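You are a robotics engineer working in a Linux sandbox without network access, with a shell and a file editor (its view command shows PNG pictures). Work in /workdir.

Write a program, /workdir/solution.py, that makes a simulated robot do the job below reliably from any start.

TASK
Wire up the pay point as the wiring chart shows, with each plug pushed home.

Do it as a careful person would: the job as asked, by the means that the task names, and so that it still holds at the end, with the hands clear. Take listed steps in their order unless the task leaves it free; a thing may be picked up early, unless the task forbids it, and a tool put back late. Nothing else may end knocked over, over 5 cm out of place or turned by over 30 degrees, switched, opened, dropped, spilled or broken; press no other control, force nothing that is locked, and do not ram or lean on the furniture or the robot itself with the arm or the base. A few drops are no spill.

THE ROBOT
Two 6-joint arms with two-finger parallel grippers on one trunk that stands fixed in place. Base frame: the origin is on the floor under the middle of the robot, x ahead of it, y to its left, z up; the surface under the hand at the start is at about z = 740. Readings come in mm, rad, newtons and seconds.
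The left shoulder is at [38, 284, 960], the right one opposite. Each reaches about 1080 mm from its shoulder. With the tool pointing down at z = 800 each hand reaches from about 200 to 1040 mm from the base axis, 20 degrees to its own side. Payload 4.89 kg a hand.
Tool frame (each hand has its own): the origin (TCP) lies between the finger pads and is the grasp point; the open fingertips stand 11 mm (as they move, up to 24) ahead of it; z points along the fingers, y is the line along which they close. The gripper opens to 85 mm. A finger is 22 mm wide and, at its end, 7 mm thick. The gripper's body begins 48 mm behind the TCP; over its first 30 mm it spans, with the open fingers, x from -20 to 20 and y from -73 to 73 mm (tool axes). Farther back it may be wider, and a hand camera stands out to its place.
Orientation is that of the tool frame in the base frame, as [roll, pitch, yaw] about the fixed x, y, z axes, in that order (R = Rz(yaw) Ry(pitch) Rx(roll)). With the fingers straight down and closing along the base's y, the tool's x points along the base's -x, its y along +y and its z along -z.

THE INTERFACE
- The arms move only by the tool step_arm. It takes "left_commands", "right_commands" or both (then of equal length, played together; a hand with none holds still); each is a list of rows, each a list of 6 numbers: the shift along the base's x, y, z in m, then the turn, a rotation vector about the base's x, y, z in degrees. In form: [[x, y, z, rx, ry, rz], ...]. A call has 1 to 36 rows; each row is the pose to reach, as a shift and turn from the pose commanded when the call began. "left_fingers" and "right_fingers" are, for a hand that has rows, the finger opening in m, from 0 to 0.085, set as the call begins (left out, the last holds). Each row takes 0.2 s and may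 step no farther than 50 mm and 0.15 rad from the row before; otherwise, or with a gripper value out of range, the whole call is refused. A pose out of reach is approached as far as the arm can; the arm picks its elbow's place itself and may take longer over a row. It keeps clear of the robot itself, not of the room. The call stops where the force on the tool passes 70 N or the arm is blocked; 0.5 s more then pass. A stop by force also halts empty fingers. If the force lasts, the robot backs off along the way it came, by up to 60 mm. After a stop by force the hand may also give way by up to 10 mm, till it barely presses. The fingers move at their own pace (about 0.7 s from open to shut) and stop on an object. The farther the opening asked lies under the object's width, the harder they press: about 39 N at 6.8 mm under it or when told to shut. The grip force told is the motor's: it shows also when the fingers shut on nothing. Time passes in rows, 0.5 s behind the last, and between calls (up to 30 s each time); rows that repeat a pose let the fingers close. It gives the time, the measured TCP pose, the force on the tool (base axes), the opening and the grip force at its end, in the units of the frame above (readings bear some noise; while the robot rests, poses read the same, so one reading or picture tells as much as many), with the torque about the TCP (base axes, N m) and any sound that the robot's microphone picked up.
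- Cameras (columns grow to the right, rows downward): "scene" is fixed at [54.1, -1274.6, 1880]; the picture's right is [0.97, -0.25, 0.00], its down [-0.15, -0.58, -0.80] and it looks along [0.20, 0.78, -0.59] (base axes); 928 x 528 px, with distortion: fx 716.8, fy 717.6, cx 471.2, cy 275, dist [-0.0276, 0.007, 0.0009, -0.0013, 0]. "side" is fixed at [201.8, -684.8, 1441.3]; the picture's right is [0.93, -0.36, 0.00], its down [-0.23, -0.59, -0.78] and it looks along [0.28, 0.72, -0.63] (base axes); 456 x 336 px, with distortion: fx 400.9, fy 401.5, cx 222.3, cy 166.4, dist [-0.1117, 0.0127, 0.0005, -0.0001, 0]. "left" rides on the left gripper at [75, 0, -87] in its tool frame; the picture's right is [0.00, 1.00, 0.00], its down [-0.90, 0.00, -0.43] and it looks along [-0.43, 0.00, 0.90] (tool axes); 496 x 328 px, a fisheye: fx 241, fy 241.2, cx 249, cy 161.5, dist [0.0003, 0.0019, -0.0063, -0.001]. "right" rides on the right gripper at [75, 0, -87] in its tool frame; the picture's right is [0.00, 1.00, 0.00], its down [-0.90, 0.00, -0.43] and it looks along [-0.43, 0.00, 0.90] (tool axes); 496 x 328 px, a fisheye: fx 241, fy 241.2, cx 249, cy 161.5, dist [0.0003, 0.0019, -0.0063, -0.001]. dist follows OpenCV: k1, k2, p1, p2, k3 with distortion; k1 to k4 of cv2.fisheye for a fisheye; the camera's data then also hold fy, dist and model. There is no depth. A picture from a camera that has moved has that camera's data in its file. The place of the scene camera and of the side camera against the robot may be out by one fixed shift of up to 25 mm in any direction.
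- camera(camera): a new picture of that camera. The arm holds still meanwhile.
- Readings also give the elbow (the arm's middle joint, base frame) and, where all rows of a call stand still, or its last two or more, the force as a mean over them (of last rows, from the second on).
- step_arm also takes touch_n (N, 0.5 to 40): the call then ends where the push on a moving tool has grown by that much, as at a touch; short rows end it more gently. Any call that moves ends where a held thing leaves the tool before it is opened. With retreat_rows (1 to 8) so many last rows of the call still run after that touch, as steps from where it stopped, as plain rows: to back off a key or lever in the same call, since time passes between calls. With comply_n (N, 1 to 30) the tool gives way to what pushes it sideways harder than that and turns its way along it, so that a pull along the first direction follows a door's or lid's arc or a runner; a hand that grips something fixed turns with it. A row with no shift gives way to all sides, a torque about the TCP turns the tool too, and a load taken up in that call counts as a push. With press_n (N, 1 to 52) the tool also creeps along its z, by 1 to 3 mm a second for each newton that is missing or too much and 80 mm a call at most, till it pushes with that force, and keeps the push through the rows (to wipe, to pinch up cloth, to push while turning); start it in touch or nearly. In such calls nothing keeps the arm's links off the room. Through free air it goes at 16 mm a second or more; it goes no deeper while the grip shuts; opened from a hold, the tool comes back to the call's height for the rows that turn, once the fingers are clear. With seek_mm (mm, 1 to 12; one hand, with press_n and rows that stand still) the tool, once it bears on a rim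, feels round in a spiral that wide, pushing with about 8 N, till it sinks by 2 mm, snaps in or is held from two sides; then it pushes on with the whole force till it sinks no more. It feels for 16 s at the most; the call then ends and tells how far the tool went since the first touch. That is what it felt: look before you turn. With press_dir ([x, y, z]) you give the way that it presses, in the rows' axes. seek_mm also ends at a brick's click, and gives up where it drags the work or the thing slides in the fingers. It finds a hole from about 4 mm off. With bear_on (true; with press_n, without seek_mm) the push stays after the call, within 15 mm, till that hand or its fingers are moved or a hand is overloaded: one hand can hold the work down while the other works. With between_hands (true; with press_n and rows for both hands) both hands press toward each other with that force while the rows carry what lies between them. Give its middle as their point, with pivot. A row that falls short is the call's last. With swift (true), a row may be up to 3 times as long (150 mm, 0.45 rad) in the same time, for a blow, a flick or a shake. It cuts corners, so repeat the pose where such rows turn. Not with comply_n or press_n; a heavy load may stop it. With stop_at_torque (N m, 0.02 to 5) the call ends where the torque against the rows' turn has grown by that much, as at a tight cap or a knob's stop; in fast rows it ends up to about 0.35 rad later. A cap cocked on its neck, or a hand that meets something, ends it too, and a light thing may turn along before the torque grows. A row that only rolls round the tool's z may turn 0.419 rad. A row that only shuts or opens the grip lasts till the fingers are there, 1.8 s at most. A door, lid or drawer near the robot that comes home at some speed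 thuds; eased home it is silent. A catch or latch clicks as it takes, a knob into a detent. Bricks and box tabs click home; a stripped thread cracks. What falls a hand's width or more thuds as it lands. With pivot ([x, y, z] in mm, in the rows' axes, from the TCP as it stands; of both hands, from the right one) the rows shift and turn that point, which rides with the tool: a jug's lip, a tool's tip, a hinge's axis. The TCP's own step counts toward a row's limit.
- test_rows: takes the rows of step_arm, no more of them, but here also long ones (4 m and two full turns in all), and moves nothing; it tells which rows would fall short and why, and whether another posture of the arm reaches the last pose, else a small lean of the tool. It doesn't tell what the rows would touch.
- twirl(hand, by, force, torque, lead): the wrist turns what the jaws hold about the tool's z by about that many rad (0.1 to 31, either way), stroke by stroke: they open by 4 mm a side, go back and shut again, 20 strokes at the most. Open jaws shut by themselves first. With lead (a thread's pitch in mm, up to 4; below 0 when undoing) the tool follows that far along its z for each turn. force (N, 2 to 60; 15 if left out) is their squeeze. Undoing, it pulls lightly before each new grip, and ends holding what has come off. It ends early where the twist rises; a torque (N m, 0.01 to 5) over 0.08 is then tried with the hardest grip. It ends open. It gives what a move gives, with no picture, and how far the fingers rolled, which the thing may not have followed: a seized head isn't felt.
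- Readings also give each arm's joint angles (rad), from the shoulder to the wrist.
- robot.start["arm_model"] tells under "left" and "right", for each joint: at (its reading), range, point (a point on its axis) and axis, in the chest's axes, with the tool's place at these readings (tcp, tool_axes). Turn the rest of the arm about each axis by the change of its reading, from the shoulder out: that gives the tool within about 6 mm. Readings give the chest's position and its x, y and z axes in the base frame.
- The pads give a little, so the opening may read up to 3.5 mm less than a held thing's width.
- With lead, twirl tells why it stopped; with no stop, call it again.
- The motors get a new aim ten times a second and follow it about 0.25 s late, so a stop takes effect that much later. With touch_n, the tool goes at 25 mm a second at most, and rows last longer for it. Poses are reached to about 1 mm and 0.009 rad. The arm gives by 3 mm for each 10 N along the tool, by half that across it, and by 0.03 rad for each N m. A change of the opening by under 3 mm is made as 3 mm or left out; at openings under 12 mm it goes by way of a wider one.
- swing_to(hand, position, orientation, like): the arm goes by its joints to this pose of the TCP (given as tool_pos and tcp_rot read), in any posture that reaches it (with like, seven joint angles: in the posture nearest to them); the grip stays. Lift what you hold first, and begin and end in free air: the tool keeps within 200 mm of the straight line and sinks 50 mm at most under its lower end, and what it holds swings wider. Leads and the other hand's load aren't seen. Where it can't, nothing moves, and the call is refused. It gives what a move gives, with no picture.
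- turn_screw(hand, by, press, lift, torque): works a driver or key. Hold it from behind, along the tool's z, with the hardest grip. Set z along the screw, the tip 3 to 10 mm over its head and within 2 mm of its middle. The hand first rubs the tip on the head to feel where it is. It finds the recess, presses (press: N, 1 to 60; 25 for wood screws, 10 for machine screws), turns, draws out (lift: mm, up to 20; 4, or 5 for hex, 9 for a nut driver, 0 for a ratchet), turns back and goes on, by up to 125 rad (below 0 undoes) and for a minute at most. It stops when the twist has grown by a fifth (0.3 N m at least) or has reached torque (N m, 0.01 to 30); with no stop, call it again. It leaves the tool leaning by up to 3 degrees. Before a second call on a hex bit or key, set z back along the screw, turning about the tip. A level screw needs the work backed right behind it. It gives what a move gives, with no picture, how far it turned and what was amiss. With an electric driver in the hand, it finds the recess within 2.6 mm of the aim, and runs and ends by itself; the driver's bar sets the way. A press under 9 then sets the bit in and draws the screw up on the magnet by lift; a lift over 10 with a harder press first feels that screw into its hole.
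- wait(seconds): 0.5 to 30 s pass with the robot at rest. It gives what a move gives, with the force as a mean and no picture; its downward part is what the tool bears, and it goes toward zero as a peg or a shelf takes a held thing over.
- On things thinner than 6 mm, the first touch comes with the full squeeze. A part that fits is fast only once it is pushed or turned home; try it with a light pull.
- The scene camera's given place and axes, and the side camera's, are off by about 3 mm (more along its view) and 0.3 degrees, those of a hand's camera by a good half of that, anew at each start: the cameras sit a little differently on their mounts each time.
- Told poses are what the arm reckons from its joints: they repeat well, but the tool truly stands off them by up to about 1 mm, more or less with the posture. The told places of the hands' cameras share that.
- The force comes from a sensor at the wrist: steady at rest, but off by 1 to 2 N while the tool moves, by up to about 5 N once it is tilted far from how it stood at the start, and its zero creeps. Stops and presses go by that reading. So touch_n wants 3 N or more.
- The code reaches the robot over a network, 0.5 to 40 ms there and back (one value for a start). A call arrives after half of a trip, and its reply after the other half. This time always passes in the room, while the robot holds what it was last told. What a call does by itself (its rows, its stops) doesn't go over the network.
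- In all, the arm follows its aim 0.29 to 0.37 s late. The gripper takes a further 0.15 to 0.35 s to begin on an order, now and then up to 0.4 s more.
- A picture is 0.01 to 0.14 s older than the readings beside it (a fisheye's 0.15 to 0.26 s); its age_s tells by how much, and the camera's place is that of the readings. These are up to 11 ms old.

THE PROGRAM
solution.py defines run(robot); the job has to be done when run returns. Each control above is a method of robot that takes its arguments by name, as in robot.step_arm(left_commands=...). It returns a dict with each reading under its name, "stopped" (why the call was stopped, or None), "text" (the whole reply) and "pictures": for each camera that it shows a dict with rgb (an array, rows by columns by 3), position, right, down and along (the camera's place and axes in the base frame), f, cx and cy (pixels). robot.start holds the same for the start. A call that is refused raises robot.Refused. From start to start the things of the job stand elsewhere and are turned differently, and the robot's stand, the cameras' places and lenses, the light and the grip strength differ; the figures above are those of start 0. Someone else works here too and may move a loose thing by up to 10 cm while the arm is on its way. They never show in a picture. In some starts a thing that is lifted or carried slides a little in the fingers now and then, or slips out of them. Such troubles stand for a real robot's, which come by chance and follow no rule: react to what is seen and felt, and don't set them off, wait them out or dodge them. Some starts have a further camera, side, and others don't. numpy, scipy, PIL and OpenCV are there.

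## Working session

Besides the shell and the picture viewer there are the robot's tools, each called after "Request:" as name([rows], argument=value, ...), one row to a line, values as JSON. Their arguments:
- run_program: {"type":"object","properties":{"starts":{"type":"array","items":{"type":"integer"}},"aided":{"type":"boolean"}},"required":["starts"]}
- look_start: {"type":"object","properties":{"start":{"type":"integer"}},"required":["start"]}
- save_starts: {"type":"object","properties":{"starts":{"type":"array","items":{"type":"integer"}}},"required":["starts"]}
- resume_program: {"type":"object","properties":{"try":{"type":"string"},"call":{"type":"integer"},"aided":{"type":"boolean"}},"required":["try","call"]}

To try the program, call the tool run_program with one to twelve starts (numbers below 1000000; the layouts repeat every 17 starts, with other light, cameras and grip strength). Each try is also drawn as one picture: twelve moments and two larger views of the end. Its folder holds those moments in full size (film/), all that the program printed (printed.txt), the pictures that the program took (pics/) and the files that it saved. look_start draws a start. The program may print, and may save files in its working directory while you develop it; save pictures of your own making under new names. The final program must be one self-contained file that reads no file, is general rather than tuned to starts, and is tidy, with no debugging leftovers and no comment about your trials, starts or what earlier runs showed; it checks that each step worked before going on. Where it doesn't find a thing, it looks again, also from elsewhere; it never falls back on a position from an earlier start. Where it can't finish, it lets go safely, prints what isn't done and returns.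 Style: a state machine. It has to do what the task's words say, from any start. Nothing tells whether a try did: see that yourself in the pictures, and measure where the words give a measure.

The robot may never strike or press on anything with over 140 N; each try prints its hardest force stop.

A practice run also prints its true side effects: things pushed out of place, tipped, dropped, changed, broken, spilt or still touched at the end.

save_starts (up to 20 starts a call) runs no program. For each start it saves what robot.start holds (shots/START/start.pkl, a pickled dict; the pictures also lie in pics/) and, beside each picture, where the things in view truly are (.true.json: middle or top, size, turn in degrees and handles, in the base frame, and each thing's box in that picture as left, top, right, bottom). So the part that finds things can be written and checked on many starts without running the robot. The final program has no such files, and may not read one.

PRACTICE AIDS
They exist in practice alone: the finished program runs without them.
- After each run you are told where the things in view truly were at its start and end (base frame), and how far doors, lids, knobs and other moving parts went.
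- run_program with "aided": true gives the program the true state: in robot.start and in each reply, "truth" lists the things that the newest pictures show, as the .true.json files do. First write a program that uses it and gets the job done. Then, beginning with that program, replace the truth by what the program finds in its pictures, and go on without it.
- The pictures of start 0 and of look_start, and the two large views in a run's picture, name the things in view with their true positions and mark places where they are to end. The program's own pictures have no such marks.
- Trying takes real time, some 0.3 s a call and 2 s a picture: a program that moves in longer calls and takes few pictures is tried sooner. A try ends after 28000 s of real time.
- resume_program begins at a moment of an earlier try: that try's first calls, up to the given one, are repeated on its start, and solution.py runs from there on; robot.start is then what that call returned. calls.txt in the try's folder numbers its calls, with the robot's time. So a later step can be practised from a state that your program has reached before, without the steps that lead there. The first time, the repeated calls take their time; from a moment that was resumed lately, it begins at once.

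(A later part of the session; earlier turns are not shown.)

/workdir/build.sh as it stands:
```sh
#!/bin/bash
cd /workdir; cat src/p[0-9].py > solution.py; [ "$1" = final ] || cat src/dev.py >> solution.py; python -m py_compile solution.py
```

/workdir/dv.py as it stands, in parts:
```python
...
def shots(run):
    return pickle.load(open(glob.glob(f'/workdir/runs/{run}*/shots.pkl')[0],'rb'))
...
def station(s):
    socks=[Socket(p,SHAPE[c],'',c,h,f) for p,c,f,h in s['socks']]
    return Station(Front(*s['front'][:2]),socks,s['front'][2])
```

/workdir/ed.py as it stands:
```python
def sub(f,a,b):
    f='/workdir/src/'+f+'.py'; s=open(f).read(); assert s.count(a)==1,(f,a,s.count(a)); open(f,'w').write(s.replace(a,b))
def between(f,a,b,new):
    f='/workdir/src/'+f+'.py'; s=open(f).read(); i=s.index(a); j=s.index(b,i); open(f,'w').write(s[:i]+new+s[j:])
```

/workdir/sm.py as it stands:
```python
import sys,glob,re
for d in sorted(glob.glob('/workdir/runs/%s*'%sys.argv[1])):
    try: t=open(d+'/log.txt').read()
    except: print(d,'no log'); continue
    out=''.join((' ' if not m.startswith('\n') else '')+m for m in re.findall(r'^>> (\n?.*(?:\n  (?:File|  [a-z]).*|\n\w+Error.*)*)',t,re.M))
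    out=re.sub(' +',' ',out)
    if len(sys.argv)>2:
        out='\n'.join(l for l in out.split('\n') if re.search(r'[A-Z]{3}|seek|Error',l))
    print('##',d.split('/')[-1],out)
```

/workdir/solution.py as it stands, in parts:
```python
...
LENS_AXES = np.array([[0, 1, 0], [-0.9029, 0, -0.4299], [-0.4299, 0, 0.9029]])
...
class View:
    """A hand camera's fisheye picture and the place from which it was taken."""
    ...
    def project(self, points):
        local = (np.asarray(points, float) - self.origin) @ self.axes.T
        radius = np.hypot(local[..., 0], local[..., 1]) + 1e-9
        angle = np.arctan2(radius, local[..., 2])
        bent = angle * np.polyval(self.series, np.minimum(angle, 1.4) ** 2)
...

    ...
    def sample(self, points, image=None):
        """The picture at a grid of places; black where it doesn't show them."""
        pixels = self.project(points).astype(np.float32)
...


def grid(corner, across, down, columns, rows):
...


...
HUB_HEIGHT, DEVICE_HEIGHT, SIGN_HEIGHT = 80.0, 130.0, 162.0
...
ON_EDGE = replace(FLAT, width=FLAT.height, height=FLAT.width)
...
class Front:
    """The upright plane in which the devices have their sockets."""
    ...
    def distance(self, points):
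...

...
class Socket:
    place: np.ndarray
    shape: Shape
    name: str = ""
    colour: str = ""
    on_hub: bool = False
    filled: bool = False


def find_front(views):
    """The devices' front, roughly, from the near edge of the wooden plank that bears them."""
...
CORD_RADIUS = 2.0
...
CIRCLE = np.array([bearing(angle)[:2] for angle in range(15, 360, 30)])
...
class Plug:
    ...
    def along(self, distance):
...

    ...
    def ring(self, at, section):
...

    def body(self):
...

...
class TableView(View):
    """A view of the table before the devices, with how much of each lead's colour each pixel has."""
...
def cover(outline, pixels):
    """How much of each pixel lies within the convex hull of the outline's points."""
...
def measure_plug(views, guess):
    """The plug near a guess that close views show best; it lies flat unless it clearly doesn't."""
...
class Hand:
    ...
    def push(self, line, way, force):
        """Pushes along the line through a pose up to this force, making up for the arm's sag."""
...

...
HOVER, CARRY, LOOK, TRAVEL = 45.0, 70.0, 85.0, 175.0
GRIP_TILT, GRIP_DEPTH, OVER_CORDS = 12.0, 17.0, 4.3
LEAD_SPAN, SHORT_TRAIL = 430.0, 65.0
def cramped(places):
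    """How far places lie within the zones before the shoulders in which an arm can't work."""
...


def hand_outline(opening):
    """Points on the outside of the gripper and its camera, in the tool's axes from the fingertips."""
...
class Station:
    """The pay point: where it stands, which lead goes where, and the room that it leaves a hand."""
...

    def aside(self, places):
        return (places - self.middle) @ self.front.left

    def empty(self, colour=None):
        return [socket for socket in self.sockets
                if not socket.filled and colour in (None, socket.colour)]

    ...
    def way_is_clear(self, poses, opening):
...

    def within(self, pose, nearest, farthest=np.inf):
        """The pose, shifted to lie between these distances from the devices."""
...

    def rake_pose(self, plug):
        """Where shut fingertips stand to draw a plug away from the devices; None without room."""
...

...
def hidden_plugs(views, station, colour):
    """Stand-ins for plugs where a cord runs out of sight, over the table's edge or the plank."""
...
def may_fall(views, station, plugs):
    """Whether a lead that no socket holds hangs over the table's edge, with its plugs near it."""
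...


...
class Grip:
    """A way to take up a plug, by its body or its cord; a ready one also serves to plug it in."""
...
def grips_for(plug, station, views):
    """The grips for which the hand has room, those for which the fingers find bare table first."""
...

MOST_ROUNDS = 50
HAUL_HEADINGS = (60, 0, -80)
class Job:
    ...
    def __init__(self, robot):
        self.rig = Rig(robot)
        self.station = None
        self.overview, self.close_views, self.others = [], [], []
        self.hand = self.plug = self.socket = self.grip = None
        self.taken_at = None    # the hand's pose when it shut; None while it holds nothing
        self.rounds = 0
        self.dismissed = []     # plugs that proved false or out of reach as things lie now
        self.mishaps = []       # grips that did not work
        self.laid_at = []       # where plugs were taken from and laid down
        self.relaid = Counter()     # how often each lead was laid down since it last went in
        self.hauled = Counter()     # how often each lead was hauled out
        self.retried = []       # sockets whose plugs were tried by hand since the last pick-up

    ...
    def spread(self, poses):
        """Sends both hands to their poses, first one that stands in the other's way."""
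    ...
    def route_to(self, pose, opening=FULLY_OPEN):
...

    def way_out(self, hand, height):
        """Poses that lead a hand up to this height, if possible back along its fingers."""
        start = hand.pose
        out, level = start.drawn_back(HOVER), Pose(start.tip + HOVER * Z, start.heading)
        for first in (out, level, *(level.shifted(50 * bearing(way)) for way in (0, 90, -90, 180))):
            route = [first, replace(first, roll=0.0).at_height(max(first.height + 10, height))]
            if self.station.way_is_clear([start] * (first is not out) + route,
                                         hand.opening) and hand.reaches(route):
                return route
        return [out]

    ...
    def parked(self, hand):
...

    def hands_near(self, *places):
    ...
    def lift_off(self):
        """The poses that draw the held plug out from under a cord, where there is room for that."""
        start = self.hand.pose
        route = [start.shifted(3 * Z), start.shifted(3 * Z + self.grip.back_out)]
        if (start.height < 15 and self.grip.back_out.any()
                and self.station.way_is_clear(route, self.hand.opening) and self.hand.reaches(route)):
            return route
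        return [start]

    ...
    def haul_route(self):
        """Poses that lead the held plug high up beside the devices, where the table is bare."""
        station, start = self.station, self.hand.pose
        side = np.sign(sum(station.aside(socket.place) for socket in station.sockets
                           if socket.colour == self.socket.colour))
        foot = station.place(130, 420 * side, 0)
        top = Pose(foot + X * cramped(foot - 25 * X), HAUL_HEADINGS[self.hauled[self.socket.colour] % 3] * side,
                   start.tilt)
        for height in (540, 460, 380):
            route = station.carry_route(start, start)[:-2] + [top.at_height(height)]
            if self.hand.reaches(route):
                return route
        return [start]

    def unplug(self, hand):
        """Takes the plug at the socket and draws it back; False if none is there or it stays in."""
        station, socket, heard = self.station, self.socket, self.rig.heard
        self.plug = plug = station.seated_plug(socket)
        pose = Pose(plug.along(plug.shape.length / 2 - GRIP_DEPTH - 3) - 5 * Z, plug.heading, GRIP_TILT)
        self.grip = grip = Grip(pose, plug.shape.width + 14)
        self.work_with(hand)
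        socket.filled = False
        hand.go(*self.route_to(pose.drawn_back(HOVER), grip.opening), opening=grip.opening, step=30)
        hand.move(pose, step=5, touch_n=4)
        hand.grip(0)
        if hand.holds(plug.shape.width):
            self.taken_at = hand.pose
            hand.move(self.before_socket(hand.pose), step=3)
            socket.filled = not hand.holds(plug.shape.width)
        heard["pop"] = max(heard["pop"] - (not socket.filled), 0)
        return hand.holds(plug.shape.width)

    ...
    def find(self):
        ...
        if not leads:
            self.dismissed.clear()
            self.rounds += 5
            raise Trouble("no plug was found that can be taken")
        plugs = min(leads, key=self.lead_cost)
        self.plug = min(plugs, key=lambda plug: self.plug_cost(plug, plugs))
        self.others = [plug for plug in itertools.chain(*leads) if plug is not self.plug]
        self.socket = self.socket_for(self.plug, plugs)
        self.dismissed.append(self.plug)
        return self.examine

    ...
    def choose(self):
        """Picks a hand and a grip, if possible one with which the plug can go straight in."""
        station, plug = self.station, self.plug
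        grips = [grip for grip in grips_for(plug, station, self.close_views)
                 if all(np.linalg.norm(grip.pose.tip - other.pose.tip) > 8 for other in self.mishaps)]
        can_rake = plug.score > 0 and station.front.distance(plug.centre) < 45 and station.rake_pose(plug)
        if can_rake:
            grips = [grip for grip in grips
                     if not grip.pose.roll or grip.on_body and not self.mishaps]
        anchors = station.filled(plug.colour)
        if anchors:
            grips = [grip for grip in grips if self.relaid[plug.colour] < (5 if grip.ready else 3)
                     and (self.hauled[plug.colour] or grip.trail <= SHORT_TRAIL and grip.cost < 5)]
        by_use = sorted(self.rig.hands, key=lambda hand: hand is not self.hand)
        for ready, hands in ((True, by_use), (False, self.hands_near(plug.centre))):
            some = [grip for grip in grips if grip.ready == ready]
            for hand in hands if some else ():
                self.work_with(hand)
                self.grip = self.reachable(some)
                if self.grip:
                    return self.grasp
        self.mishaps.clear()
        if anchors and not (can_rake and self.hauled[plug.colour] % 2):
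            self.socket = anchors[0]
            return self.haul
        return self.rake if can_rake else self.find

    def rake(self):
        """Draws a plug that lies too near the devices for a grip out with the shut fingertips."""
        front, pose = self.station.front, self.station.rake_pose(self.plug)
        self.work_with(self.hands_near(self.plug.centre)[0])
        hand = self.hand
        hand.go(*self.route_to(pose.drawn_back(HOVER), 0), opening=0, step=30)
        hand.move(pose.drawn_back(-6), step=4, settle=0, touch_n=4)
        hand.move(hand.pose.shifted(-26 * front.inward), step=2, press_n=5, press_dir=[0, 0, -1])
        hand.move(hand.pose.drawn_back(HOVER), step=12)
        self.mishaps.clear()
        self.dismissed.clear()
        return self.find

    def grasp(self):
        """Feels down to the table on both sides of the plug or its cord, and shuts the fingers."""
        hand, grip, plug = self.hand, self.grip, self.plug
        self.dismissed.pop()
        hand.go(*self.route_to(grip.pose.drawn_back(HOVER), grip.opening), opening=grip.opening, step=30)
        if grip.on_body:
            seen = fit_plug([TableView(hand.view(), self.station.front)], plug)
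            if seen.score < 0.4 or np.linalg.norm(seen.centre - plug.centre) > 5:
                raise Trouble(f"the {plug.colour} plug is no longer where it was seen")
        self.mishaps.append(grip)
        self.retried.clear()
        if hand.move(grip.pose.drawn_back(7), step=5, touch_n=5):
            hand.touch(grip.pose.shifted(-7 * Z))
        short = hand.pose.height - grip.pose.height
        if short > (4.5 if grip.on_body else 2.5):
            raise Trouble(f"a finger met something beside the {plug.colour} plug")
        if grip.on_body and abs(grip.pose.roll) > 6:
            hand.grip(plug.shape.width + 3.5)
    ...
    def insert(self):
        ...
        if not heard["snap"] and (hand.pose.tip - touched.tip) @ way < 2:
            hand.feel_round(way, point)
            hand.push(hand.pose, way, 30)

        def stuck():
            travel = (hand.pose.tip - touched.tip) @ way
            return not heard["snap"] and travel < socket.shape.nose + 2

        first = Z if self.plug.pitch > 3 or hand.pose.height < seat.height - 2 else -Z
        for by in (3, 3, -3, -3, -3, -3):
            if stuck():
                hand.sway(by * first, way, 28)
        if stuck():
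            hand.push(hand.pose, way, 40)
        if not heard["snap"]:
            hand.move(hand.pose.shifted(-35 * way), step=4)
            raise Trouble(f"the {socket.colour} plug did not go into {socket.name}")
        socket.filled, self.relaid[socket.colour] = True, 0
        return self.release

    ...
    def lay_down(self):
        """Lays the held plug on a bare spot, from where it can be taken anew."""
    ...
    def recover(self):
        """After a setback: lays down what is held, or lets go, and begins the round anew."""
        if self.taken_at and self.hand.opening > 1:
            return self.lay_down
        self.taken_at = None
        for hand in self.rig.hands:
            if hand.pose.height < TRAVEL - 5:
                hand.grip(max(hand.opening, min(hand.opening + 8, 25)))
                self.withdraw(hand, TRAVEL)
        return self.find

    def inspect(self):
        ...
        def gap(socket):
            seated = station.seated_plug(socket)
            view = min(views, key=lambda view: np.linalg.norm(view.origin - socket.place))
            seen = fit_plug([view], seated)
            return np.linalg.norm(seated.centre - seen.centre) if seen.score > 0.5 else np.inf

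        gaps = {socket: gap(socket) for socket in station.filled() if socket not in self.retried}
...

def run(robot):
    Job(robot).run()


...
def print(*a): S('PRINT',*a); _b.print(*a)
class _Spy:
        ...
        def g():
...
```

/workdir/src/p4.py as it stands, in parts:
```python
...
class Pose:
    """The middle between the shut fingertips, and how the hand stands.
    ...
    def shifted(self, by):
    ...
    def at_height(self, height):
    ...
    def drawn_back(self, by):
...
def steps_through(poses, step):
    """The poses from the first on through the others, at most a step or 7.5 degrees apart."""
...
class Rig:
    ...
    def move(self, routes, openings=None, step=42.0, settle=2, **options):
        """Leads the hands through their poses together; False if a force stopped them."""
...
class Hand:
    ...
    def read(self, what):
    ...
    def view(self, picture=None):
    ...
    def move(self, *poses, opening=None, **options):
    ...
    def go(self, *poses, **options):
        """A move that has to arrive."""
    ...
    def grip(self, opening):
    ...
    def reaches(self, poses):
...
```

View /workdir/v/a.png

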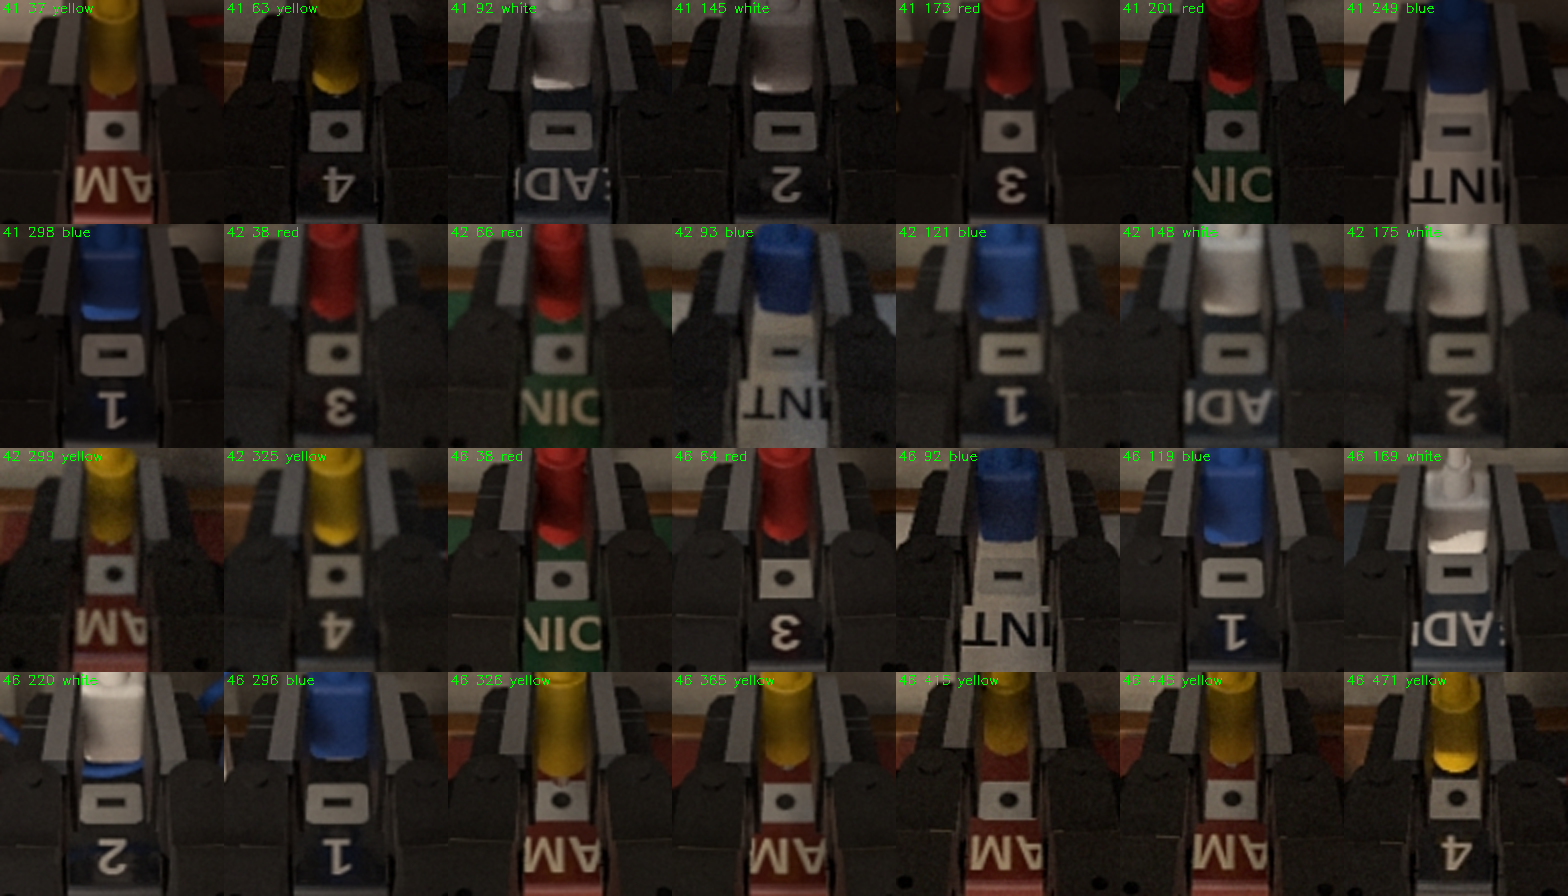

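```bash
cd /workdir && python sq.py 024 | sed -E 's/#[0-9]+//g' | cut -c1-700; python sm.py 024_start43 | cut -c1-250 | sed -n 8,36p; grep -l "40\*" runs/*/log.txt
```

```text
024_start34 wB bB bH wP!met w+3 bR!met bH!met bB!met bP w+ bB^ b+ r+ r+ b+ yP^ yH y+ yB^ yR^+ END t1007 real1497
024_start39 y+ yR^+ w+3 w+ b+ b+ r+ r+ END t469 real770
024_start40 bB b+ bR^+ y+ rP^ rR^+ r+ yP yR^+ w+ wN+!POP!HAUL w+ END t719 real1162
024_start41 y+ y+ w+2 wB w+ r+ r+ bP^ b+ bP^ bR^+3 END t612 real934
024_start42 r+ r+ b+3 b+ w+ w+ yH!shut yP^ yR^+ yR^+ END t575 real1117
024_start43 bB b+ bB!edge bB!edge bR^ bR^ bR^ bN^+!POP!HAUL r+ r+ bB!edge bB!edge bB!edge bR^ bR^ bN^+!POP!HAUL bB!edge bB!edge bB!edge yP^ w+ w+ yP bN^+!POP!HAUL b+ y+ y+ END t1592 real2438
024_start45 rR^+ rR^+ w+ w+ b+ b+ yP^ yH^ yP yR^+3 yR^+ END t619 real1092
024_start46 r+ r+ b+ b+ wP wR^+ wP w+8!POP yP^!REPLUG b+3 y!FAIL y+ yP yN!FAIL!POP!HAUL y+ yR^+ END t1043 real1782
024_start47 w+ w+ yR^+ yP yR^+3 b+ b+ rP^ r+ rN+!POP!HAUL r+ END t683 real1227
024_start48 b+ b+ w+ w+ r+ rP r+ yP^ yP yB!shut yP^ yP^ yH yR^+3 yP y+ END t760 real1177
024_start49 rR^+ w+ w+ bR^+ b+ r+ yP^ y+ yB yR^+ END t579 real1083
024_start50 b+2 b+ wP w+ wR^+ y+ yR^+ rP^ r+ rN+!POP!HAUL r+ END t666 real1183
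#168 t309 blue (465,50,80) 1.2 ->hub 0.91 RAISED(2.1,-5.3) err(-0.4,0.2,-0.8) -4 pitch0 L ready d15 o33 (77,12,0) c0.5 w20.1 z1.8 LAY (464,45) (479,107) at (479,105,5,77,12,0) w20.1
#193 t355 blue (479,107,80) 1.2 ->hub 0.89 RAISED(2.2,-3.1) err(-0.4,-0.3,-1.7) -0 pitch0 NOGRIP HEARD haul #209 ['heard: pop'] HAUL the blue lead's device w16.7 ins 30* z0,0
#221 t447 red (383,-121,100) 1.3 ->hub 0.85 err(-0.3,0.2,0.0) -0 pitch0 R ready d15 o30 (100,12,0) c0.5 w13.6 z2.8 inhand(0.7,0.2,-0.4) 0,0 ins 30* z0,0
#248 t501 red (324,-106,80) 1.3 ->dev 0.87 err(-0.4,0.1,-0.0) -1 pitch0 L ready d15 o30 (76,12,0) c0.5 w13.6 z2.2 inhand(0.5,-0.1,0.2) 0,0 ins 30* z0,0
#276 t563 blue (476,-178,30) 1.1 ->hub 0.84 EDGE err(-1.4,-0.4,0.5) 28 pitch0 R BODY d19 o28 (26,0,0) c0.3 back w12.1 z-0.1 LAY (466,-183) (453,-245) at (448,-248,17,25,0,-50) w12.1
#301 t611 blue (468,-259,10) 1.1 ->hub 0.83 EDGE err(-0.7,-0.1,-1.5) 1 pitch0 R BODY d16 o28 (6,0,0) c0.0 w12.1 z0.6 LAY (464,-260) (419,-224) at (416,-225,16,6,0,-50) w12.1
#325 t656 blue (428,-244,10) 1.0 ->hub 0.87 EDGE err(-0.4,0.4,-0.5) 22 pitch0 R BODY d16 o28 (15,0,0) c0.0 w12.1 z0.4 LAY (426,-242) (429,80) at (427,79,16,15,1,50) w12.1
#350 t715 blue (411,85,70) 1.2 ->hub 0.91 RAISED(2.8,-0.8) err(0.0,-0.3,-1.2) 0 pitch-1 L ready d15 o28 (65,12,0) c0.8 w20.5 z2.9 LAY (411,84) (453,47) at (453,45,4,65,12,0) w20.5
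#375 t763 blue (455,46,70) 1.2 ->hub 0.87 RAISED(4.7,-3.9) err(-0.2,0.4,-0.2) 4 pitch-5 L ready d15 o33 (64,12,0) c0.5 w20.8 z1.7 LAY (454,46) (374,-43) at (373,-44,5,64,12,0) w20.8
#400 t814 blue (374,-38,80) 1.3 ->hub 0.90 RAISED(3.3,-2.6) err(-0.7,-0.0,-0.6) 0 pitch0 NOGRIP HEARD haul #417 ['heard: pop'] HAUL the blue lead's device w16.7 ins 30* z0,0
#429 t907 blue (407,-439,-70) 1.0 ->hub 0.89 EDGE err(-1.0,-0.3,0.5) 15 pitch0 R BODY d16 o28 (-74,0,0) c0.0 w12.1 z-0.2 LAY (403,-431) (446,-410) at (445,-408,2,-74,0,0) w12.1
#457 t954 blue (446,-418,-60) 1.1 ->hub 0.89 EDGE err(-0.7,-0.1,0.5) 22 pitch0 R BODY d16 o28 (-64,0,0) c0.0 w12.1 z0.6 LAY (442,-413) (455,-350) at (454,-348,2,-64,0,0) w12.1
#485 t1002 blue (455,-358,-50) 1.1 ->hub 0.89 EDGE err(-1.4,-0.1,0.5) 25 pitch0 R BODY d16 o28 (-51,0,0) c0.0 w12.1 z0.5 LAY (451,-353) (431,80) at (429,83,16,-50,0,50) w12.1
#510 t1068 yellow (357,49,130) 1.0 ->hub 0.78 RAISED(2.2,6.4) err(-0.2,0.5,2.2) 0 pitch0 L PINCH d42 o11 (-66,0,0) c4.3 back w7.8 z-0.6 LAY (368,34) (330,2) at (319,27,2,-65,0,0) w7.8
#535 t1122 white (438,137,-120) 1.2 ->dev 0.85 err(0.2,0.3,-0.0) -1 pitch0 L ready d16 o33 (-119,12,0) c0.5 w16.7 z2.1 inhand(-0.5,-0.8,0.5) -1,0 ins 30* z0,0
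#563 t1171 white (398,161,-120) 1.2 ->hub 0.85 err(0.3,0.6,0.0) -0 pitch0 L ready d16 o33 (-118,12,0) c0.7 w16.7 z1.7 inhand(0.2,0.1,-0.1) -1,0 ins 30* z0,0
#590 t1225 yellow (378,7,-90) 1.1 ->hub 0.83 err(-1.3,-0.0,-0.0) -0 pitch0 L PINCH d132 o20 (78,0,0) c4.2 back w3.1 z-0.5 LAY (379,11) (401,356) at (407,458,3,85,0,0) w2.8
#616 t1288 blue (381,16,-110) 1.2 ->hub 0.88 RAISED(2.2,-10.0) err(-0.6,0.6,0.5) 1 pitch-9 NOGRIP HEARD haul #632 ['heard: pop'] HAUL the blue lead's device w17.1 ins 30* z0,0
#644 t1380 blue (399,-358,30) 1.1 ->hub 0.89 err(-0.7,0.3,0.0) -0 pitch0 R ready d16 o33 (35,12,0) c0.5 w16.7 z1.8 inhand(1.0,0.3,-0.4) 0,0 ins 30* z0,0
#671 t1444 yellow (401,334,-100) 1.2 ->dev 0.88 err(-0.3,-0.5,-0.0) -0 pitch0 L ready d15 o30 (-98,12,0) c0.5 w13.3 z2.0 inhand(0.6,-0.0,-0.5) 0,0 ins 30* z0,0
#699 t1519 yellow (272,62,-170) 1.2 ->hub 0.88 err(-1.7,0.6,-0.0) -0 pitch0 L ready d15 o30 (-166,12,0) c0.5 tests10 w13.6 z1.9 inhand(1.9,-0.4,-0.8) -1,0 ins 30* z0,0 ins r-1.8/0.89 w-1.0/0.77 b-1.4/0.88 w-1.2/0.81 r-1.6/0.88 y-1.3/0.86 b-0.4/0.90 y
END t1592 real2438
runs/014_start0/log.txt
runs/014_start12/log.txt
runs/014_start2/log.txt
runs/014_start3/log.txt
runs/014_start5/log.txt
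runs/014_start6/log.txt
runs/014_start7/log.txt
runs/015_start4/log.txt
runs/024_start46/log.txt
```

```bash
cd /workdir && grep -h "40\*" runs/014*/log.txt runs/015*/log.txt | cut -c1-100 | sort | uniq -c; for r in runs/0{15,16,17,18,19,20,24}*; do [ -f $r/log.txt ] && echo -n "$(basename $r):$(grep -c '^>> ins 30\*' $r/log.txt)/$(grep '^>> ins 30' $r/log.txt | wc -l) "; done
```

```text
      1 >> ins 30 SW SW SW SW SW SW SW SW 40*
      7 >> ins 30 WIGGLE 40*
015_start0:7/15 015_start10:2/3 015_start11:5/10 015_start12:5/9 015_start13:5/11 015_start14:7/10 015_start16:6/9 015_start3:4/11 015_start4:6/12 015_start6:7/16 015_start8:6/8 015_start9:5/7 020_start17:5/5 020_start18:8/8 020_start21:8/8 020_start23:7/7 020_start25:6/8 020_start26:8/8 020_start27:7/8 020_start28:7/7 020_start29:8/8 020_start30:8/8 020_start31:7/8 020_start33:7/8 024_start34:7/8 024_start39:7/8 024_start40:9/9 024_start41:6/8 024_start42:7/8 024_start43:11/11 024_start45:7/8 024_start46:8/12 024_start47:8/9 024_start48:7/8 024_start49:8/8 024_start50:8/9 
```

```bash
cd /workdir && cp -r src src_v24 && cat ed.py && cat > e7.py <<'E'
from ed import *
sub('p2','''    filled: bool = False
''','''    filled: bool = False
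    refused: bool = False   # a plug has failed to go in here
    doubtful: bool = False  # its plug went in only with coaxing, as with a cord caught before it
''')
sub('p6','''        first = Z if self.plug.pitch > 3''','''        socket.doubtful = not heard["snap"]
        first = Z if self.plug.pitch > 3''')
sub('p6','''        if stuck():
            hand.push(hand.pose, way, 40)
        if not heard["snap"]:
''','''        if stuck() and socket.refused:
            hand.push(hand.pose, way, 40)
        if not heard["snap"]:
            socket.refused = True
''')
sub('p6','''            return np.linalg.norm(seated.centre - seen.centre) if seen.score > 0.5 else np.inf
''','''            if seen.score < 0.5:
                return np.inf
            return np.linalg.norm(seated.centre - seen.centre) + 5 * socket.doubtful
''')
sub('p6','MOST_ROUNDS = 50','MOST_ROUNDS = 70')
sub('p6','''        self.dismissed.append(self.plug)
''','''        self.dismissed.append(self.plug)    # until a grip for it is found
''')
E
python e7.py && ./build.sh final && awk 'length>100{print FILENAME":"FNR": "length}' src/p[0-9].py | wc -l && awk 'length>100{print FILENAME":"FNR": "$0}' src/p[0-9].py; python -m pyflakes solution.py 2>&1 | head
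```

```text
def sub(f,a,b):
    f='/workdir/src/'+f+'.py'; s=open(f).read(); assert s.count(a)==1,(f,a,s.count(a)); open(f,'w').write(s.replace(a,b))
def between(f,a,b,new):
    f='/workdir/src/'+f+'.py'; s=open(f).read(); i=s.index(a); j=s.index(b,i); open(f,'w').write(s[:i]+new+s[j:])
39
src/p2.py:138:         place = origin + (place - origin) * front.distance(origin) / ((place - origin) @ front.inward)
src/p3.py:52:         section = (np.sign(CIRCLE) * (half - 2.5) + 2.5 * CIRCLE) if self.shape.flat else half * CIRCLE
src/p3.py:53:         return np.vstack([self.ring(end * (self.shape.length / 2 - 0.6), section) for end in (1, -1)])
src/p3.py:65:     """A view of the table before the devices, with how much of each lead's colour each pixel has."""
src/p3.py:82:         nearest = ndimage.distance_transform_edt(~plain, return_distances=False, return_indices=True)
src/p3.py:110:     """How far the table's near edge, the first sharp change all along it, lies before the devices."""
src/p3.py:169:         shown = 0.15 * shown + 0.85 * cover(view.project(body[body[:, 2] > np.median(body[:, 2])]), pixels)
src/p4.py:85:         steps = {hand: steps_through([starts[hand], *poses], step) for hand, poses in routes.items()}
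src/p5.py:16:     """Points on the outside of the gripper and its camera, in the tool's axes from the fingertips."""
src/p5.py:19:                 (70, 18.5, half * 0.6 + 46), (95, 18.5, 64 + half / 5), (120, 30, 60), (200, 45, 45))
src/p5.py:22:     points = np.stack([x * np.interp(back, backs, thick), y * np.interp(back, backs, wide), -back], -1)
src/p5.py:23:     return np.vstack([points.reshape(-1, 3), *itertools.product((-57, 60, 95), (-24, 24), (-104, -144))])
src/p5.py:64:                 np.maximum(distance + 34, height - SIGN_HEIGHT), np.maximum(distance - 6, height - 12)]
src/p5.py:80:         pose = Pose(plug.centre + (plug.shape.width / 2 + 12) * self.front.inward, self.front.heading, 20)
src/p5.py:89:             route = [start.at_height(max(height, start.height)), end.at_height(max(height, end.height))]
src/p5.py:134:         places = np.array([[station.place(before, aside, CORD_RADIUS) for aside in range(-600, 600)]])
src/p5.py:158:     edge = np.array([[station.place(station.depth - 5, aside, CORD_RADIUS) for aside in range(-600, 600)]])
src/p5.py:227:         sites.append((place, heading, 2 * CORD_RADIUS, trail, 2 + number / 16 + (trail > SHORT_TRAIL)))
src/p5.py:247:         shown = np.array([view.sample(places, lead) > 1 for view, lead in zip(views, leads)]) & foreign
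src/p5.py:264:     return min((tight + np.sum((along < 12.5) & (aside < width / 2 + spare + 8)) / 5, width + 2 * spare)
src/p5.py:285:     sure = plug.shape is not ON_EDGE and plug.score > 0.72 and plug.raised < 10 and abs(plug.pitch) < 16
src/p6.py:52:             routes[hand] = [hand.pose.at_height(height), pose] if hand.pose.height < height else [pose]
src/p6.py:93:         return sorted(self.rig.hands, key=lambda hand: -hand.side * sum(place[1] for place in places))
src/p6.py:106:         """For each lead that is not done, the plugs that the finder sees with at least this score."""
src/p6.py:118:         """First comes a lead that may fall, then a begun one, an uncovered one, one near the devices."""
src/p6.py:170:                 and self.station.way_is_clear(route, self.hand.opening) and self.hand.reaches(route)):
src/p6.py:191:         rolls = (-1) ** self.relaid[plug.colour] * np.array([50, -50, 35, -35, 0] if on_edge else [0])
src/p6.py:208:             yield place, station.within(end.shifted(-beyond * station.front.left), 90, station.depth - 60)
src/p6.py:216:         top = Pose(foot + X * cramped(foot - 25 * X), HAUL_HEADINGS[self.hauled[self.socket.colour] % 3] * side,
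src/p6.py:228:         pose = Pose(plug.along(plug.shape.length / 2 - GRIP_DEPTH - 3) - 5 * Z, plug.heading, GRIP_TILT)
src/p6.py:350:                  if all(np.linalg.norm(grip.pose.tip - other.pose.tip) > 8 for other in self.mishaps)]
src/p6.py:351:         can_rake = plug.score > 0 and station.front.distance(plug.centre) < 45 and station.rake_pose(plug)
src/p6.py:390:         hand.go(*self.route_to(grip.pose.drawn_back(HOVER), grip.opening), opening=grip.opening, step=30)
src/p6.py:406:             hand.move(hand.pose.at_height(max(hand.pose.height + 1.5, OVER_CORDS * grip.over_cords)))
src/p6.py:409:         least, most = (shape.height - 2, np.hypot(shape.width, shape.height)) if grip.on_body else (1, 9)
src/p6.py:526:         """Frees a plug that can't be taken: the lead is hauled out by its other plug, which goes back."""
src/p6.py:531:         ends = [socket.place - station.middle for socket in station.sockets if socket.colour == colour]
src/p6.py:555:         missing = [socket.name for socket in self.station.empty()] if self.station else ["any socket"]
src/p6.py:556:         print("Not done: no plug in " + ", ".join(missing) if missing else "Not done: the last check")
python3.13: No module named pyflakes
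```

```bash
cd /workdir && diff -r src_v24 src | head -60; cat unit.py | head -40
```

```text
diff -r src_v24/p2.py src/p2.py
54a55,56
>     refused: bool = False   # a plug has failed to go in here
>     doubtful: bool = False  # its plug went in only with coaxing, as with a cord caught before it
diff -r src_v24/p6.py src/p6.py
5c5
< MOST_ROUNDS = 50
---
> MOST_ROUNDS = 70
315c315
<         self.dismissed.append(self.plug)
---
>         self.dismissed.append(self.plug)    # until a grip for it is found
448a449
>         socket.doubtful = not heard["snap"]
453c454
<         if stuck():
---
>         if stuck() and socket.refused:
455a457
>             socket.refused = True
507c509,511
<             return np.linalg.norm(seated.centre - seen.centre) if seen.score > 0.5 else np.inf
---
>             if seen.score < 0.5:
>                 return np.inf
>             return np.linalg.norm(seated.centre - seen.centre) + 5 * socket.doubtful
from cal import *
def chroma(rgb,blur=.7):
    L=np.log(cv2.GaussianBlur(rgb.astype('f4'),(0,0),blur)+6); return np.stack([L[...,0]-L[...,1],L[...,2]-L[...,1],L[...,1]],-1)
def plank(views):
    pts=[]
    for v in views:
        im=v.warp([700,620,750],[0,-2,0],[-2,0,0],620,200); f=chroma(im); seen=im.max(2)>12
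        ref=np.median(f[130:200][seen[130:200]],0); f-=ref
        m=(f[...,0]>.17)&(f[...,1]<-.15)&(f[...,2]<-.1)&(f[...,1]>-.9)
        m=cv2.morphologyEx(m.astype('u1'),cv2.MORPH_OPEN,np.ones((2,9),'u1'))>0
        e=m[:-1]&~m[1:]; r,c=np.nonzero(e); pts.append(np.c_[700-2*r-1,620-2*c])
    p=np.vstack(pts).astype(float); best=(0,)
    for a in np.radians(np.arange(-20,20.1,.25)):
        d=p@[np.cos(a),np.sin(a)]; h,e=np.histogram(d,np.arange(250,750,1.)); h=np.convolve(h,np.ones(5),'same')
        if h.max()>best[0]: best=(h.max(),a,e[h.argmax()]+.5)
    n,a,d=best; k=np.abs(p@[np.cos(a),np.sin(a)]-d)<4; s=p[k]@[-np.sin(a),np.cos(a)]
    return n,np.degrees(a),d,np.percentile(s,[0.5,99.5])
def tmpl(flat,res=.5):
    y,x=np.mgrid[-6.5:6.6:res,-8.5:8.6:res]
    sd=np.maximum(abs(x)-4.8,abs(y)-1.9) if flat else np.hypot(x,y)-2.9
    return (1/(1+np.exp(-sd/.55))).astype('f4')
def hole(v,P,flat,span=(12,8),res=.5):
    w=int((span[0]+8.5)/res); h=int((span[1]+6.5)/res)
    im=v.warp(P+np.array([0,w*res,h*res]),[0,-res,0],[0,0,-res],2*w+1,2*h+1).astype('f4').mean(2)
    c=cv2.matchTemplate(im,tmpl(flat,res),cv2.TM_CCOEFF_NORMED); r,k=np.unravel_index(c[1:-1,1:-1].argmax(),c[1:-1,1:-1].shape); r+=1;k+=1
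    sub=lambda a,b,d:.5*(a-d)/(a-2*b+d)
    dy=(k+sub(*c[r,k-1:k+2])-(c.shape[1]-1)/2)*res; dz=(r+sub(*c[r-1:r+2,k])-(c.shape[0]-1)/2)*res
    return P+[0,-dy,-dz],c[r,k]
def calview(s,t):
    r=s['read']; c=s['cam']; R=Rot.from_euler('xyz',r[c+'_tcp_rot']).as_matrix(); p=np.array(r[c+'_tool_pos']); A=LENS_AXES@R.T
    return View(dict(s,position=p+R@t,right=A[0],down=A[1],along=A[2]))
OFF=[315,180,66,22,-22,-66,-185,-320]; FLAT=[0,1,1,1,0,0,1,0]
if __name__=='__main__':
  np.set_printoptions(suppress=True,linewidth=200)
  for i in range(17):
    S=survey(i); n,a,d,s=plank([View(S['top',c]) for c in('left','right')]); print(i,n,a,d,s,s[1]-s[0],s.mean())
    x=d+6; y=s.mean()
    for mode in (0,1):
      out=[]
      for c in ('left','right'):
```

```bash
cd /workdir && cat > e8.py <<'E'
from ed import *
sub('p2','''        place = origin + (place - origin) * front.distance(origin) / ((place - origin) @ front.inward)
''','''        sight = place - origin
        place = origin + sight * front.distance(origin) / (sight @ front.inward)
''')
sub('p3','''        section = (np.sign(CIRCLE) * (half - 2.5) + 2.5 * CIRCLE) if self.shape.flat else half * CIRCLE
        return np.vstack([self.ring(end * (self.shape.length / 2 - 0.6), section) for end in (1, -1)])
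''','''        rounding = 2.5 if self.shape.flat else half
        section = np.sign(CIRCLE) * (half - rounding) + rounding * CIRCLE
        end = self.shape.length / 2 - 0.6
        return np.vstack([self.ring(end, section), self.ring(-end, section)])
''')
sub('p3','''    """A view of the table before the devices, with how much of each lead's colour each pixel has."""''','''    """A view of the table before the devices, with each pixel's amount of each lead's colour."""''')
sub('p3','''        nearest = ndimage.distance_transform_edt(~plain, return_distances=False, return_indices=True)
''','''        _, nearest = ndimage.distance_transform_edt(~plain, return_indices=True)
''')
sub('p3','''    """How far the table's near edge, the first sharp change all along it, lies before the devices."""''','''    """How far before the devices the table's near edge lies: the first sharp change all along."""''')
sub('p3','''        shown = 0.15 * shown + 0.85 * cover(view.project(body[body[:, 2] > np.median(body[:, 2])]), pixels)
''','''        top = body[body[:, 2] > np.median(body[:, 2])]
        shown = 0.15 * shown + 0.85 * cover(view.project(top), pixels)
''')
sub('p4','''        steps = {hand: steps_through([starts[hand], *poses], step) for hand, poses in routes.items()}
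''','''        steps = {hand: steps_through([starts[hand], *routes[hand]], step) for hand in routes}
''')
sub('p5','''    """Points on the outside of the gripper and its camera, in the tool's axes from the fingertips."""''','''    """Points on the outside of gripper and camera, in the tool's axes from the fingertips."""''')
sub('p5','''                (70, 18.5, half * 0.6 + 46), (95, 18.5, 64 + half / 5), (120, 30, 60), (200, 45, 45))
''','''                (70, 18.5, half * 0.6 + 46), (95, 18.5, half / 5 + 64), (120, 30, 60),
                (200, 45, 45))
''')
sub('p5','''    points = np.stack([x * np.interp(back, backs, thick), y * np.interp(back, backs, wide), -back], -1)
    return np.vstack([points.reshape(-1, 3), *itertools.product((-57, 60, 95), (-24, 24), (-104, -144))])
''','''    gripper = [x * np.interp(back, backs, thick), y * np.interp(back, backs, wide), -back]
    camera = itertools.product((-57, 60, 95), (-24, 24), (-104, -144))
    return np.vstack([np.stack(gripper, -1).reshape(-1, 3), *camera])
''')
sub('p5','''                np.maximum(distance + 34, height - SIGN_HEIGHT), np.maximum(distance - 6, height - 12)]
''','''                np.maximum(distance + 34, height - SIGN_HEIGHT),
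                np.maximum(distance - 6, height - 12)]
''')
sub('p5','''        pose = Pose(plug.centre + (plug.shape.width / 2 + 12) * self.front.inward, self.front.heading, 20)
        pose = self.within(pose, 18).at_height(6)
''','''        behind = plug.centre + (plug.shape.width / 2 + 12) * self.front.inward
        pose = self.within(Pose(behind, self.front.heading, 20), 18).at_height(6)
''')
sub('p5','''            route = [start.at_height(max(height, start.height)), end.at_height(max(height, end.height))]
''','''            route = [pose.at_height(max(height, pose.height)) for pose in (start, end)]
''')
sub('p5','''    def aside(self, places):
''','''    def line_across(self, before):
        """A row of places at a cord's height all along the table."""
        return grid(self.place(before, -600, CORD_RADIUS), self.front.left, 0 * Z, 1200, 1)

    def aside(self, places):
''')
sub('p5','''        places = np.array([[station.place(before, aside, CORD_RADIUS) for aside in range(-600, 600)]])
''','''        places = station.line_across(before)
''')
sub('p5','''    edge = np.array([[station.place(station.depth - 5, aside, CORD_RADIUS) for aside in range(-600, 600)]])
''','''    edge = station.line_across(station.depth - 5)
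''')
sub('p5','''        sites.append((place, heading, 2 * CORD_RADIUS, trail, 2 + number / 16 + (trail > SHORT_TRAIL)))
''','''        cost = 2 + number / 16 + (trail > SHORT_TRAIL)
        sites.append((place, heading, 2 * CORD_RADIUS, trail, cost))
''')
sub('p5','''        shown = np.array([view.sample(places, lead) > 1 for view, lead in zip(views, leads)]) & foreign
''','''        shown = foreign & [view.sample(places, lead) > 1 for view, lead in zip(views, leads)]
''')
sub('p5','''    return min((tight + np.sum((along < 12.5) & (aside < width / 2 + spare + 8)) / 5, width + 2 * spare)
''','''    gaps = aside[along < 12.5] - width / 2
    return min((tight + np.sum(gaps < spare + 8) / 5, width + 2 * spare)
''')
sub('p5','''    sure = plug.shape is not ON_EDGE and plug.score > 0.72 and plug.raised < 10 and abs(plug.pitch) < 16
''','''    level = plug.shape is not ON_EDGE and plug.raised < 10 and abs(plug.pitch) < 16
    sure = level and plug.score > 0.72
''')
sub('p6','''            routes[hand] = [hand.pose.at_height(height), pose] if hand.pose.height < height else [pose]
''','''            rise = [hand.pose.at_height(height)] if hand.pose.height < height else []
            routes[hand] = rise + [pose]
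''')
sub('p6','''        return sorted(self.rig.hands, key=lambda hand: -hand.side * sum(place[1] for place in places))
''','''        return sorted(self.rig.hands, key=lambda hand: -hand.side * sum(places)[1])
''')
sub('p6','''        """For each lead that is not done, the plugs that the finder sees with at least this score."""''','''        """For each lead that is not done, the plugs that the finder sees with such a score."""''')
sub('p6','''        """First comes a lead that may fall, then a begun one, an uncovered one, one near the devices."""''','''        """First a lead that may fall, then one that is begun, uncovered or near the devices."""''')
sub('p6','''        start = self.hand.pose
        route = [start.shifted(3 * Z), start.shifted(3 * Z + self.grip.back_out)]
        if (start.height < 15 and self.grip.back_out.any()
                and self.station.way_is_clear(route, self.hand.opening) and self.hand.reaches(route)):
''','''        hand, start = self.hand, self.hand.pose
        route = [start.shifted(3 * Z), start.shifted(3 * Z + self.grip.back_out)]
        if (start.height < 15 and self.grip.back_out.any()
                and self.station.way_is_clear(route, hand.opening) and hand.reaches(route)):
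''')
sub('p6','''        rolls = (-1) ** self.relaid[plug.colour] * np.array([50, -50, 35, -35, 0] if on_edge else [0])
''','''        rolls = np.array([50, -50, 35, -35, 0] if on_edge else [0])
        rolls *= (-1) ** self.relaid[plug.colour]
''')
sub('p6','''            yield place, station.within(end.shifted(-beyond * station.front.left), 90, station.depth - 60)
''','''            end = end.shifted(-beyond * station.front.left)
            yield place, station.within(end, 90, station.depth - 60)
''')
sub('p6','''        top = Pose(foot + X * cramped(foot - 25 * X), HAUL_HEADINGS[self.hauled[self.socket.colour] % 3] * side,
                   start.tilt)
''','''        heading = side * HAUL_HEADINGS[self.hauled[self.socket.colour] % len(HAUL_HEADINGS)]
        top = Pose(foot + X * cramped(foot - 25 * X), heading, start.tilt)
''')
sub('p6','''        pose = Pose(plug.along(plug.shape.length / 2 - GRIP_DEPTH - 3) - 5 * Z, plug.heading, GRIP_TILT)
''','''        tip = plug.along(plug.shape.length / 2 - GRIP_DEPTH - 3) - 5 * Z
        pose = Pose(tip, plug.heading, GRIP_TILT)
''')
sub('p6','''        self.grip = grip = Grip(pose, plug.shape.width + 14)
''','''        self.grip = Grip(pose, plug.shape.width + 14)
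''')
sub('p6','''        hand.go(*self.route_to(pose.drawn_back(HOVER), grip.opening), opening=grip.opening, step=30)
''','''        self.hover(pose, self.grip.opening)
''')
sub('p6','''        hand.go(*self.route_to(pose.drawn_back(HOVER), 0), opening=0, step=30)
''','''        self.hover(pose, 0)
''')
sub('p6','''        hand.go(*self.route_to(grip.pose.drawn_back(HOVER), grip.opening), opening=grip.opening, step=30)
''','''        self.hover(grip.pose, grip.opening)
''')
sub('p6','''    def way_out(self, hand, height):
''','''    def hover(self, pose, opening):
        """Brings the working hand over a pose, with its fingers set for it."""
        self.hand.go(*self.route_to(pose.drawn_back(HOVER), opening), opening=opening, step=30)

    def way_out(self, hand, height):
''')
sub('p6','''        grips = [grip for grip in grips_for(plug, station, self.close_views)
                 if all(np.linalg.norm(grip.pose.tip - other.pose.tip) > 8 for other in self.mishaps)]
        can_rake = plug.score > 0 and station.front.distance(plug.centre) < 45 and station.rake_pose(plug)
''','''        grips = [grip for grip in grips_for(plug, station, self.close_views)
                 if all(np.linalg.norm(grip.pose.tip - tip) > 8 for tip in self.mishaps)]
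        hemmed_in = plug.score > 0 and station.front.distance(plug.centre) < 45
        can_rake = hemmed_in and station.rake_pose(plug)
''')
sub('p6','self.mishaps.append(grip)','self.mishaps.append(grip.pose.tip)')
sub('p6','# grips that did not work','# where grips did not work')
sub('p6','''            hand.move(hand.pose.at_height(max(hand.pose.height + 1.5, OVER_CORDS * grip.over_cords)))
''','''            height = max(hand.pose.height + 1.5, OVER_CORDS * grip.over_cords)
            hand.move(hand.pose.at_height(height))
''')
sub('p6','''        least, most = (shape.height - 2, np.hypot(shape.width, shape.height)) if grip.on_body else (1, 9)
''','''        body = (shape.height - 2, np.hypot(shape.width, shape.height))
        least, most = body if grip.on_body else (1, 9)
''')
sub('p6','''        """Frees a plug that can't be taken: the lead is hauled out by its other plug, which goes back."""''','''        """Frees a plug that can't be taken: hauls the lead out by its other plug, and replugs that."""'''.replace(', and replugs that','').replace('hauls the lead out by its other plug','its lead is hauled out by the other plug'))
sub('p6','''        ends = [socket.place - station.middle for socket in station.sockets if socket.colour == colour]
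        if not self.unplug(self.hands_near(*ends)[0]):
            return self.release
        start, route = self.hand.pose, self.haul_route()
''','''        if not self.unplug(next(hand for hand in self.rig.hands if hand.side == station.side_of(colour))):
            return self.release
        start, route = self.hand.pose, self.haul_route()
'''.replace('''        if not self.unplug(next(hand for hand in self.rig.hands if hand.side == station.side_of(colour))):''','''        if not self.unplug(self.hands_near(station.side_of(colour) * Y)[0]):'''))
sub('p6','''        side = np.sign(sum(station.aside(socket.place) for socket in station.sockets
                           if socket.colour == self.socket.colour))
''','''        side = station.side_of(self.socket.colour)
''')
sub('p5','''    def empty(self, colour=None):
''','''    def side_of(self, colour):
        """1 for a lead that belongs to the left of the hub, -1 for one to its right."""
        return np.sign(sum(self.aside(socket.place) for socket in self.sockets
                           if socket.colour == colour))

    def empty(self, colour=None):
''')
between('p6','''        try:
            if self.taken_at and self.hand.opening > 1:
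                self.lay_down()''','''

def run(robot):''','''        if not self.station:
            print("Not done: no lead is plugged in.")
            return
        try:
            state = self.recover
            while state != self.find:
                state = state()
            self.spread([self.parked(hand) for hand in self.rig.hands])
        except Trouble as trouble:
            print("Setback:", trouble)
        missing = ", ".join(socket.name for socket in self.station.empty())
        print(f"Not done: no plug in {missing}." if missing else "Not done: the last check.")
''')
s=open('src/p4.py').read(); open('src/p4.py','w').write(s.rstrip('\n')+'\n')
E
python e8.py && ./build.sh final && awk 'length>100{print FILENAME":"FNR": "$0}' src/p[0-9].py; grep -n -B3 -A1 "^# -----" solution.py | head -60; wc solution.py
```

```text
49-    return turn("z", heading) @ turn("x", roll) @ turn("y", -pitch)
50-
51-
52:# ---------------------------------------------------------------- pictures
53-
--
128-    return lens if trusted else LENS
129-
130-
131:# ---------------------------------------------------------------- the pay point and its chart
132-
--
363-    return [(colour, devices[i]) for colour, i in zip(colours, ranked[-1][1])]
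364-
365-
366:# ---------------------------------------------------------------- plugs and cords
367-
--
646-        cord.append((place, heading - 180))
647-    return cord
648-
649:# ---------------------------------------------------------------- the hands
650-
--
827-        return "fall short" not in reply["text"]
828-
829-
830:# ---------------------------------------------------------------- room for the hand
831-
--
945-        return route + ends + [end]
946-
947-
948:# ---------------------------------------------------------------- loose plugs
949-
--
1037-        yield place
1038-
1039-
1040:# ---------------------------------------------------------------- grips
1041-
--
1150-    return sorted(grips, key=lambda grip: grip.cost + abs(grip.pose.heading) / 360)
1151-
1152-
1153:# ---------------------------------------------------------------- the job
1154-
 1721  9415 82014 solution.py
```

```bash
cd /workdir && sed -i '1s/^$/\n/' src/p4.py && ./build.sh final && sed -n 645,652p solution.py && cat > t20.py <<'E'
import glob,pickle,numpy as np,sys,types
def load(d):
    m=types.ModuleType(d); sys.modules[d]=m
    exec(compile(''.join(open(f).read() for f in sorted(glob.glob(d+'/p[0-9].py'))),d,'exec'),m.__dict__); return m
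A,B=load('src_v24'),load('src')
SH=pickle.load(open('runs/024_start48/shots.pkl','rb'))
def res(m,k):
    SHP=dict(blue=m.FLAT,white=m.FLAT,red=m.ROUND,yellow=m.ROUND)
    def tv(s):
        r=s['read']; c=s['cam']; R=m.Rotation.from_euler('xyz',r[c+'_tcp_rot']).as_matrix()
        return m.TableView(m.View(s,np.array(r[c+'_tool_pos'])+R@s['lens'],m.LENS_AXES@R.T),m.Front(*s['front'][:2]))
    s=SH[k]; st=m.Station(m.Front(*s['front'][:2]),[m.Socket(p,SHP[c],'',c,h,f) for p,c,f,h in s['socks']],s['front'][2])
    V=[tv(x) for x in SH[k:k+3]]; O=[tv(x) for x in SH[k-2:k]]
    p=m.measure_plug(V,m.Plug(s['colour'],SHP[s['colour']],*s['plug']))
    G=m.grips_for(p,st,V)
    return np.r_[p.centre,p.score,len(G),sum(g.cost+g.opening for g in G),m.may_fall(O,st,[p]),len(m.hidden_plugs(O,st,p.colour)),m.hand_outline(30).sum()]
K=[k for k,s in enumerate(SH) if s['tag']=='examine' and SH[k-1]['tag']!='examine']
for k in K[::3]: a,b=res(A,k),res(B,k); print(k,np.abs(a-b).max(),a.round(1))
E
python t20.py
```

```text
        place = place + 5 * bearing(heading)
        cord.append((place, heading - 180))
    return cord


# ---------------------------------------------------------------- the hands

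@dataclass(frozen=True, eq=False)
12 0.0 [ 4.116e+02 -6.480e+01  7.460e+02  9.000e-01  3.050e+02  8.456e+03
  0.000e+00  0.000e+00 -8.872e+03]
33 0.0 [ 3.84000e+02  9.62000e+01  7.46000e+02  9.00000e-01  4.09000e+02
  1.11802e+04  0.00000e+00  0.00000e+00 -8.87200e+03]
52 0.0 [ 2.9800e+02 -9.4400e+01  7.4700e+02  9.0000e-01  3.6000e+02  8.9299e+03
  0.0000e+00  0.0000e+00 -8.8720e+03]
69 0.0 [ 3.5380e+02 -3.3400e+01  7.4700e+02  7.0000e-01  1.5700e+02  4.4701e+03
  0.0000e+00  0.0000e+00 -8.8720e+03]
85 0.0 [ 3.133e+02 -5.990e+01  7.470e+02  9.000e-01  1.200e+01  3.683e+02
  0.000e+00  0.000e+00 -8.872e+03]
103 0.0 [ 4.0930e+02 -2.7140e+02  7.4700e+02  8.0000e-01  2.8900e+02  7.2123e+03
  0.0000e+00  2.0000e+00 -8.8720e+03]
```

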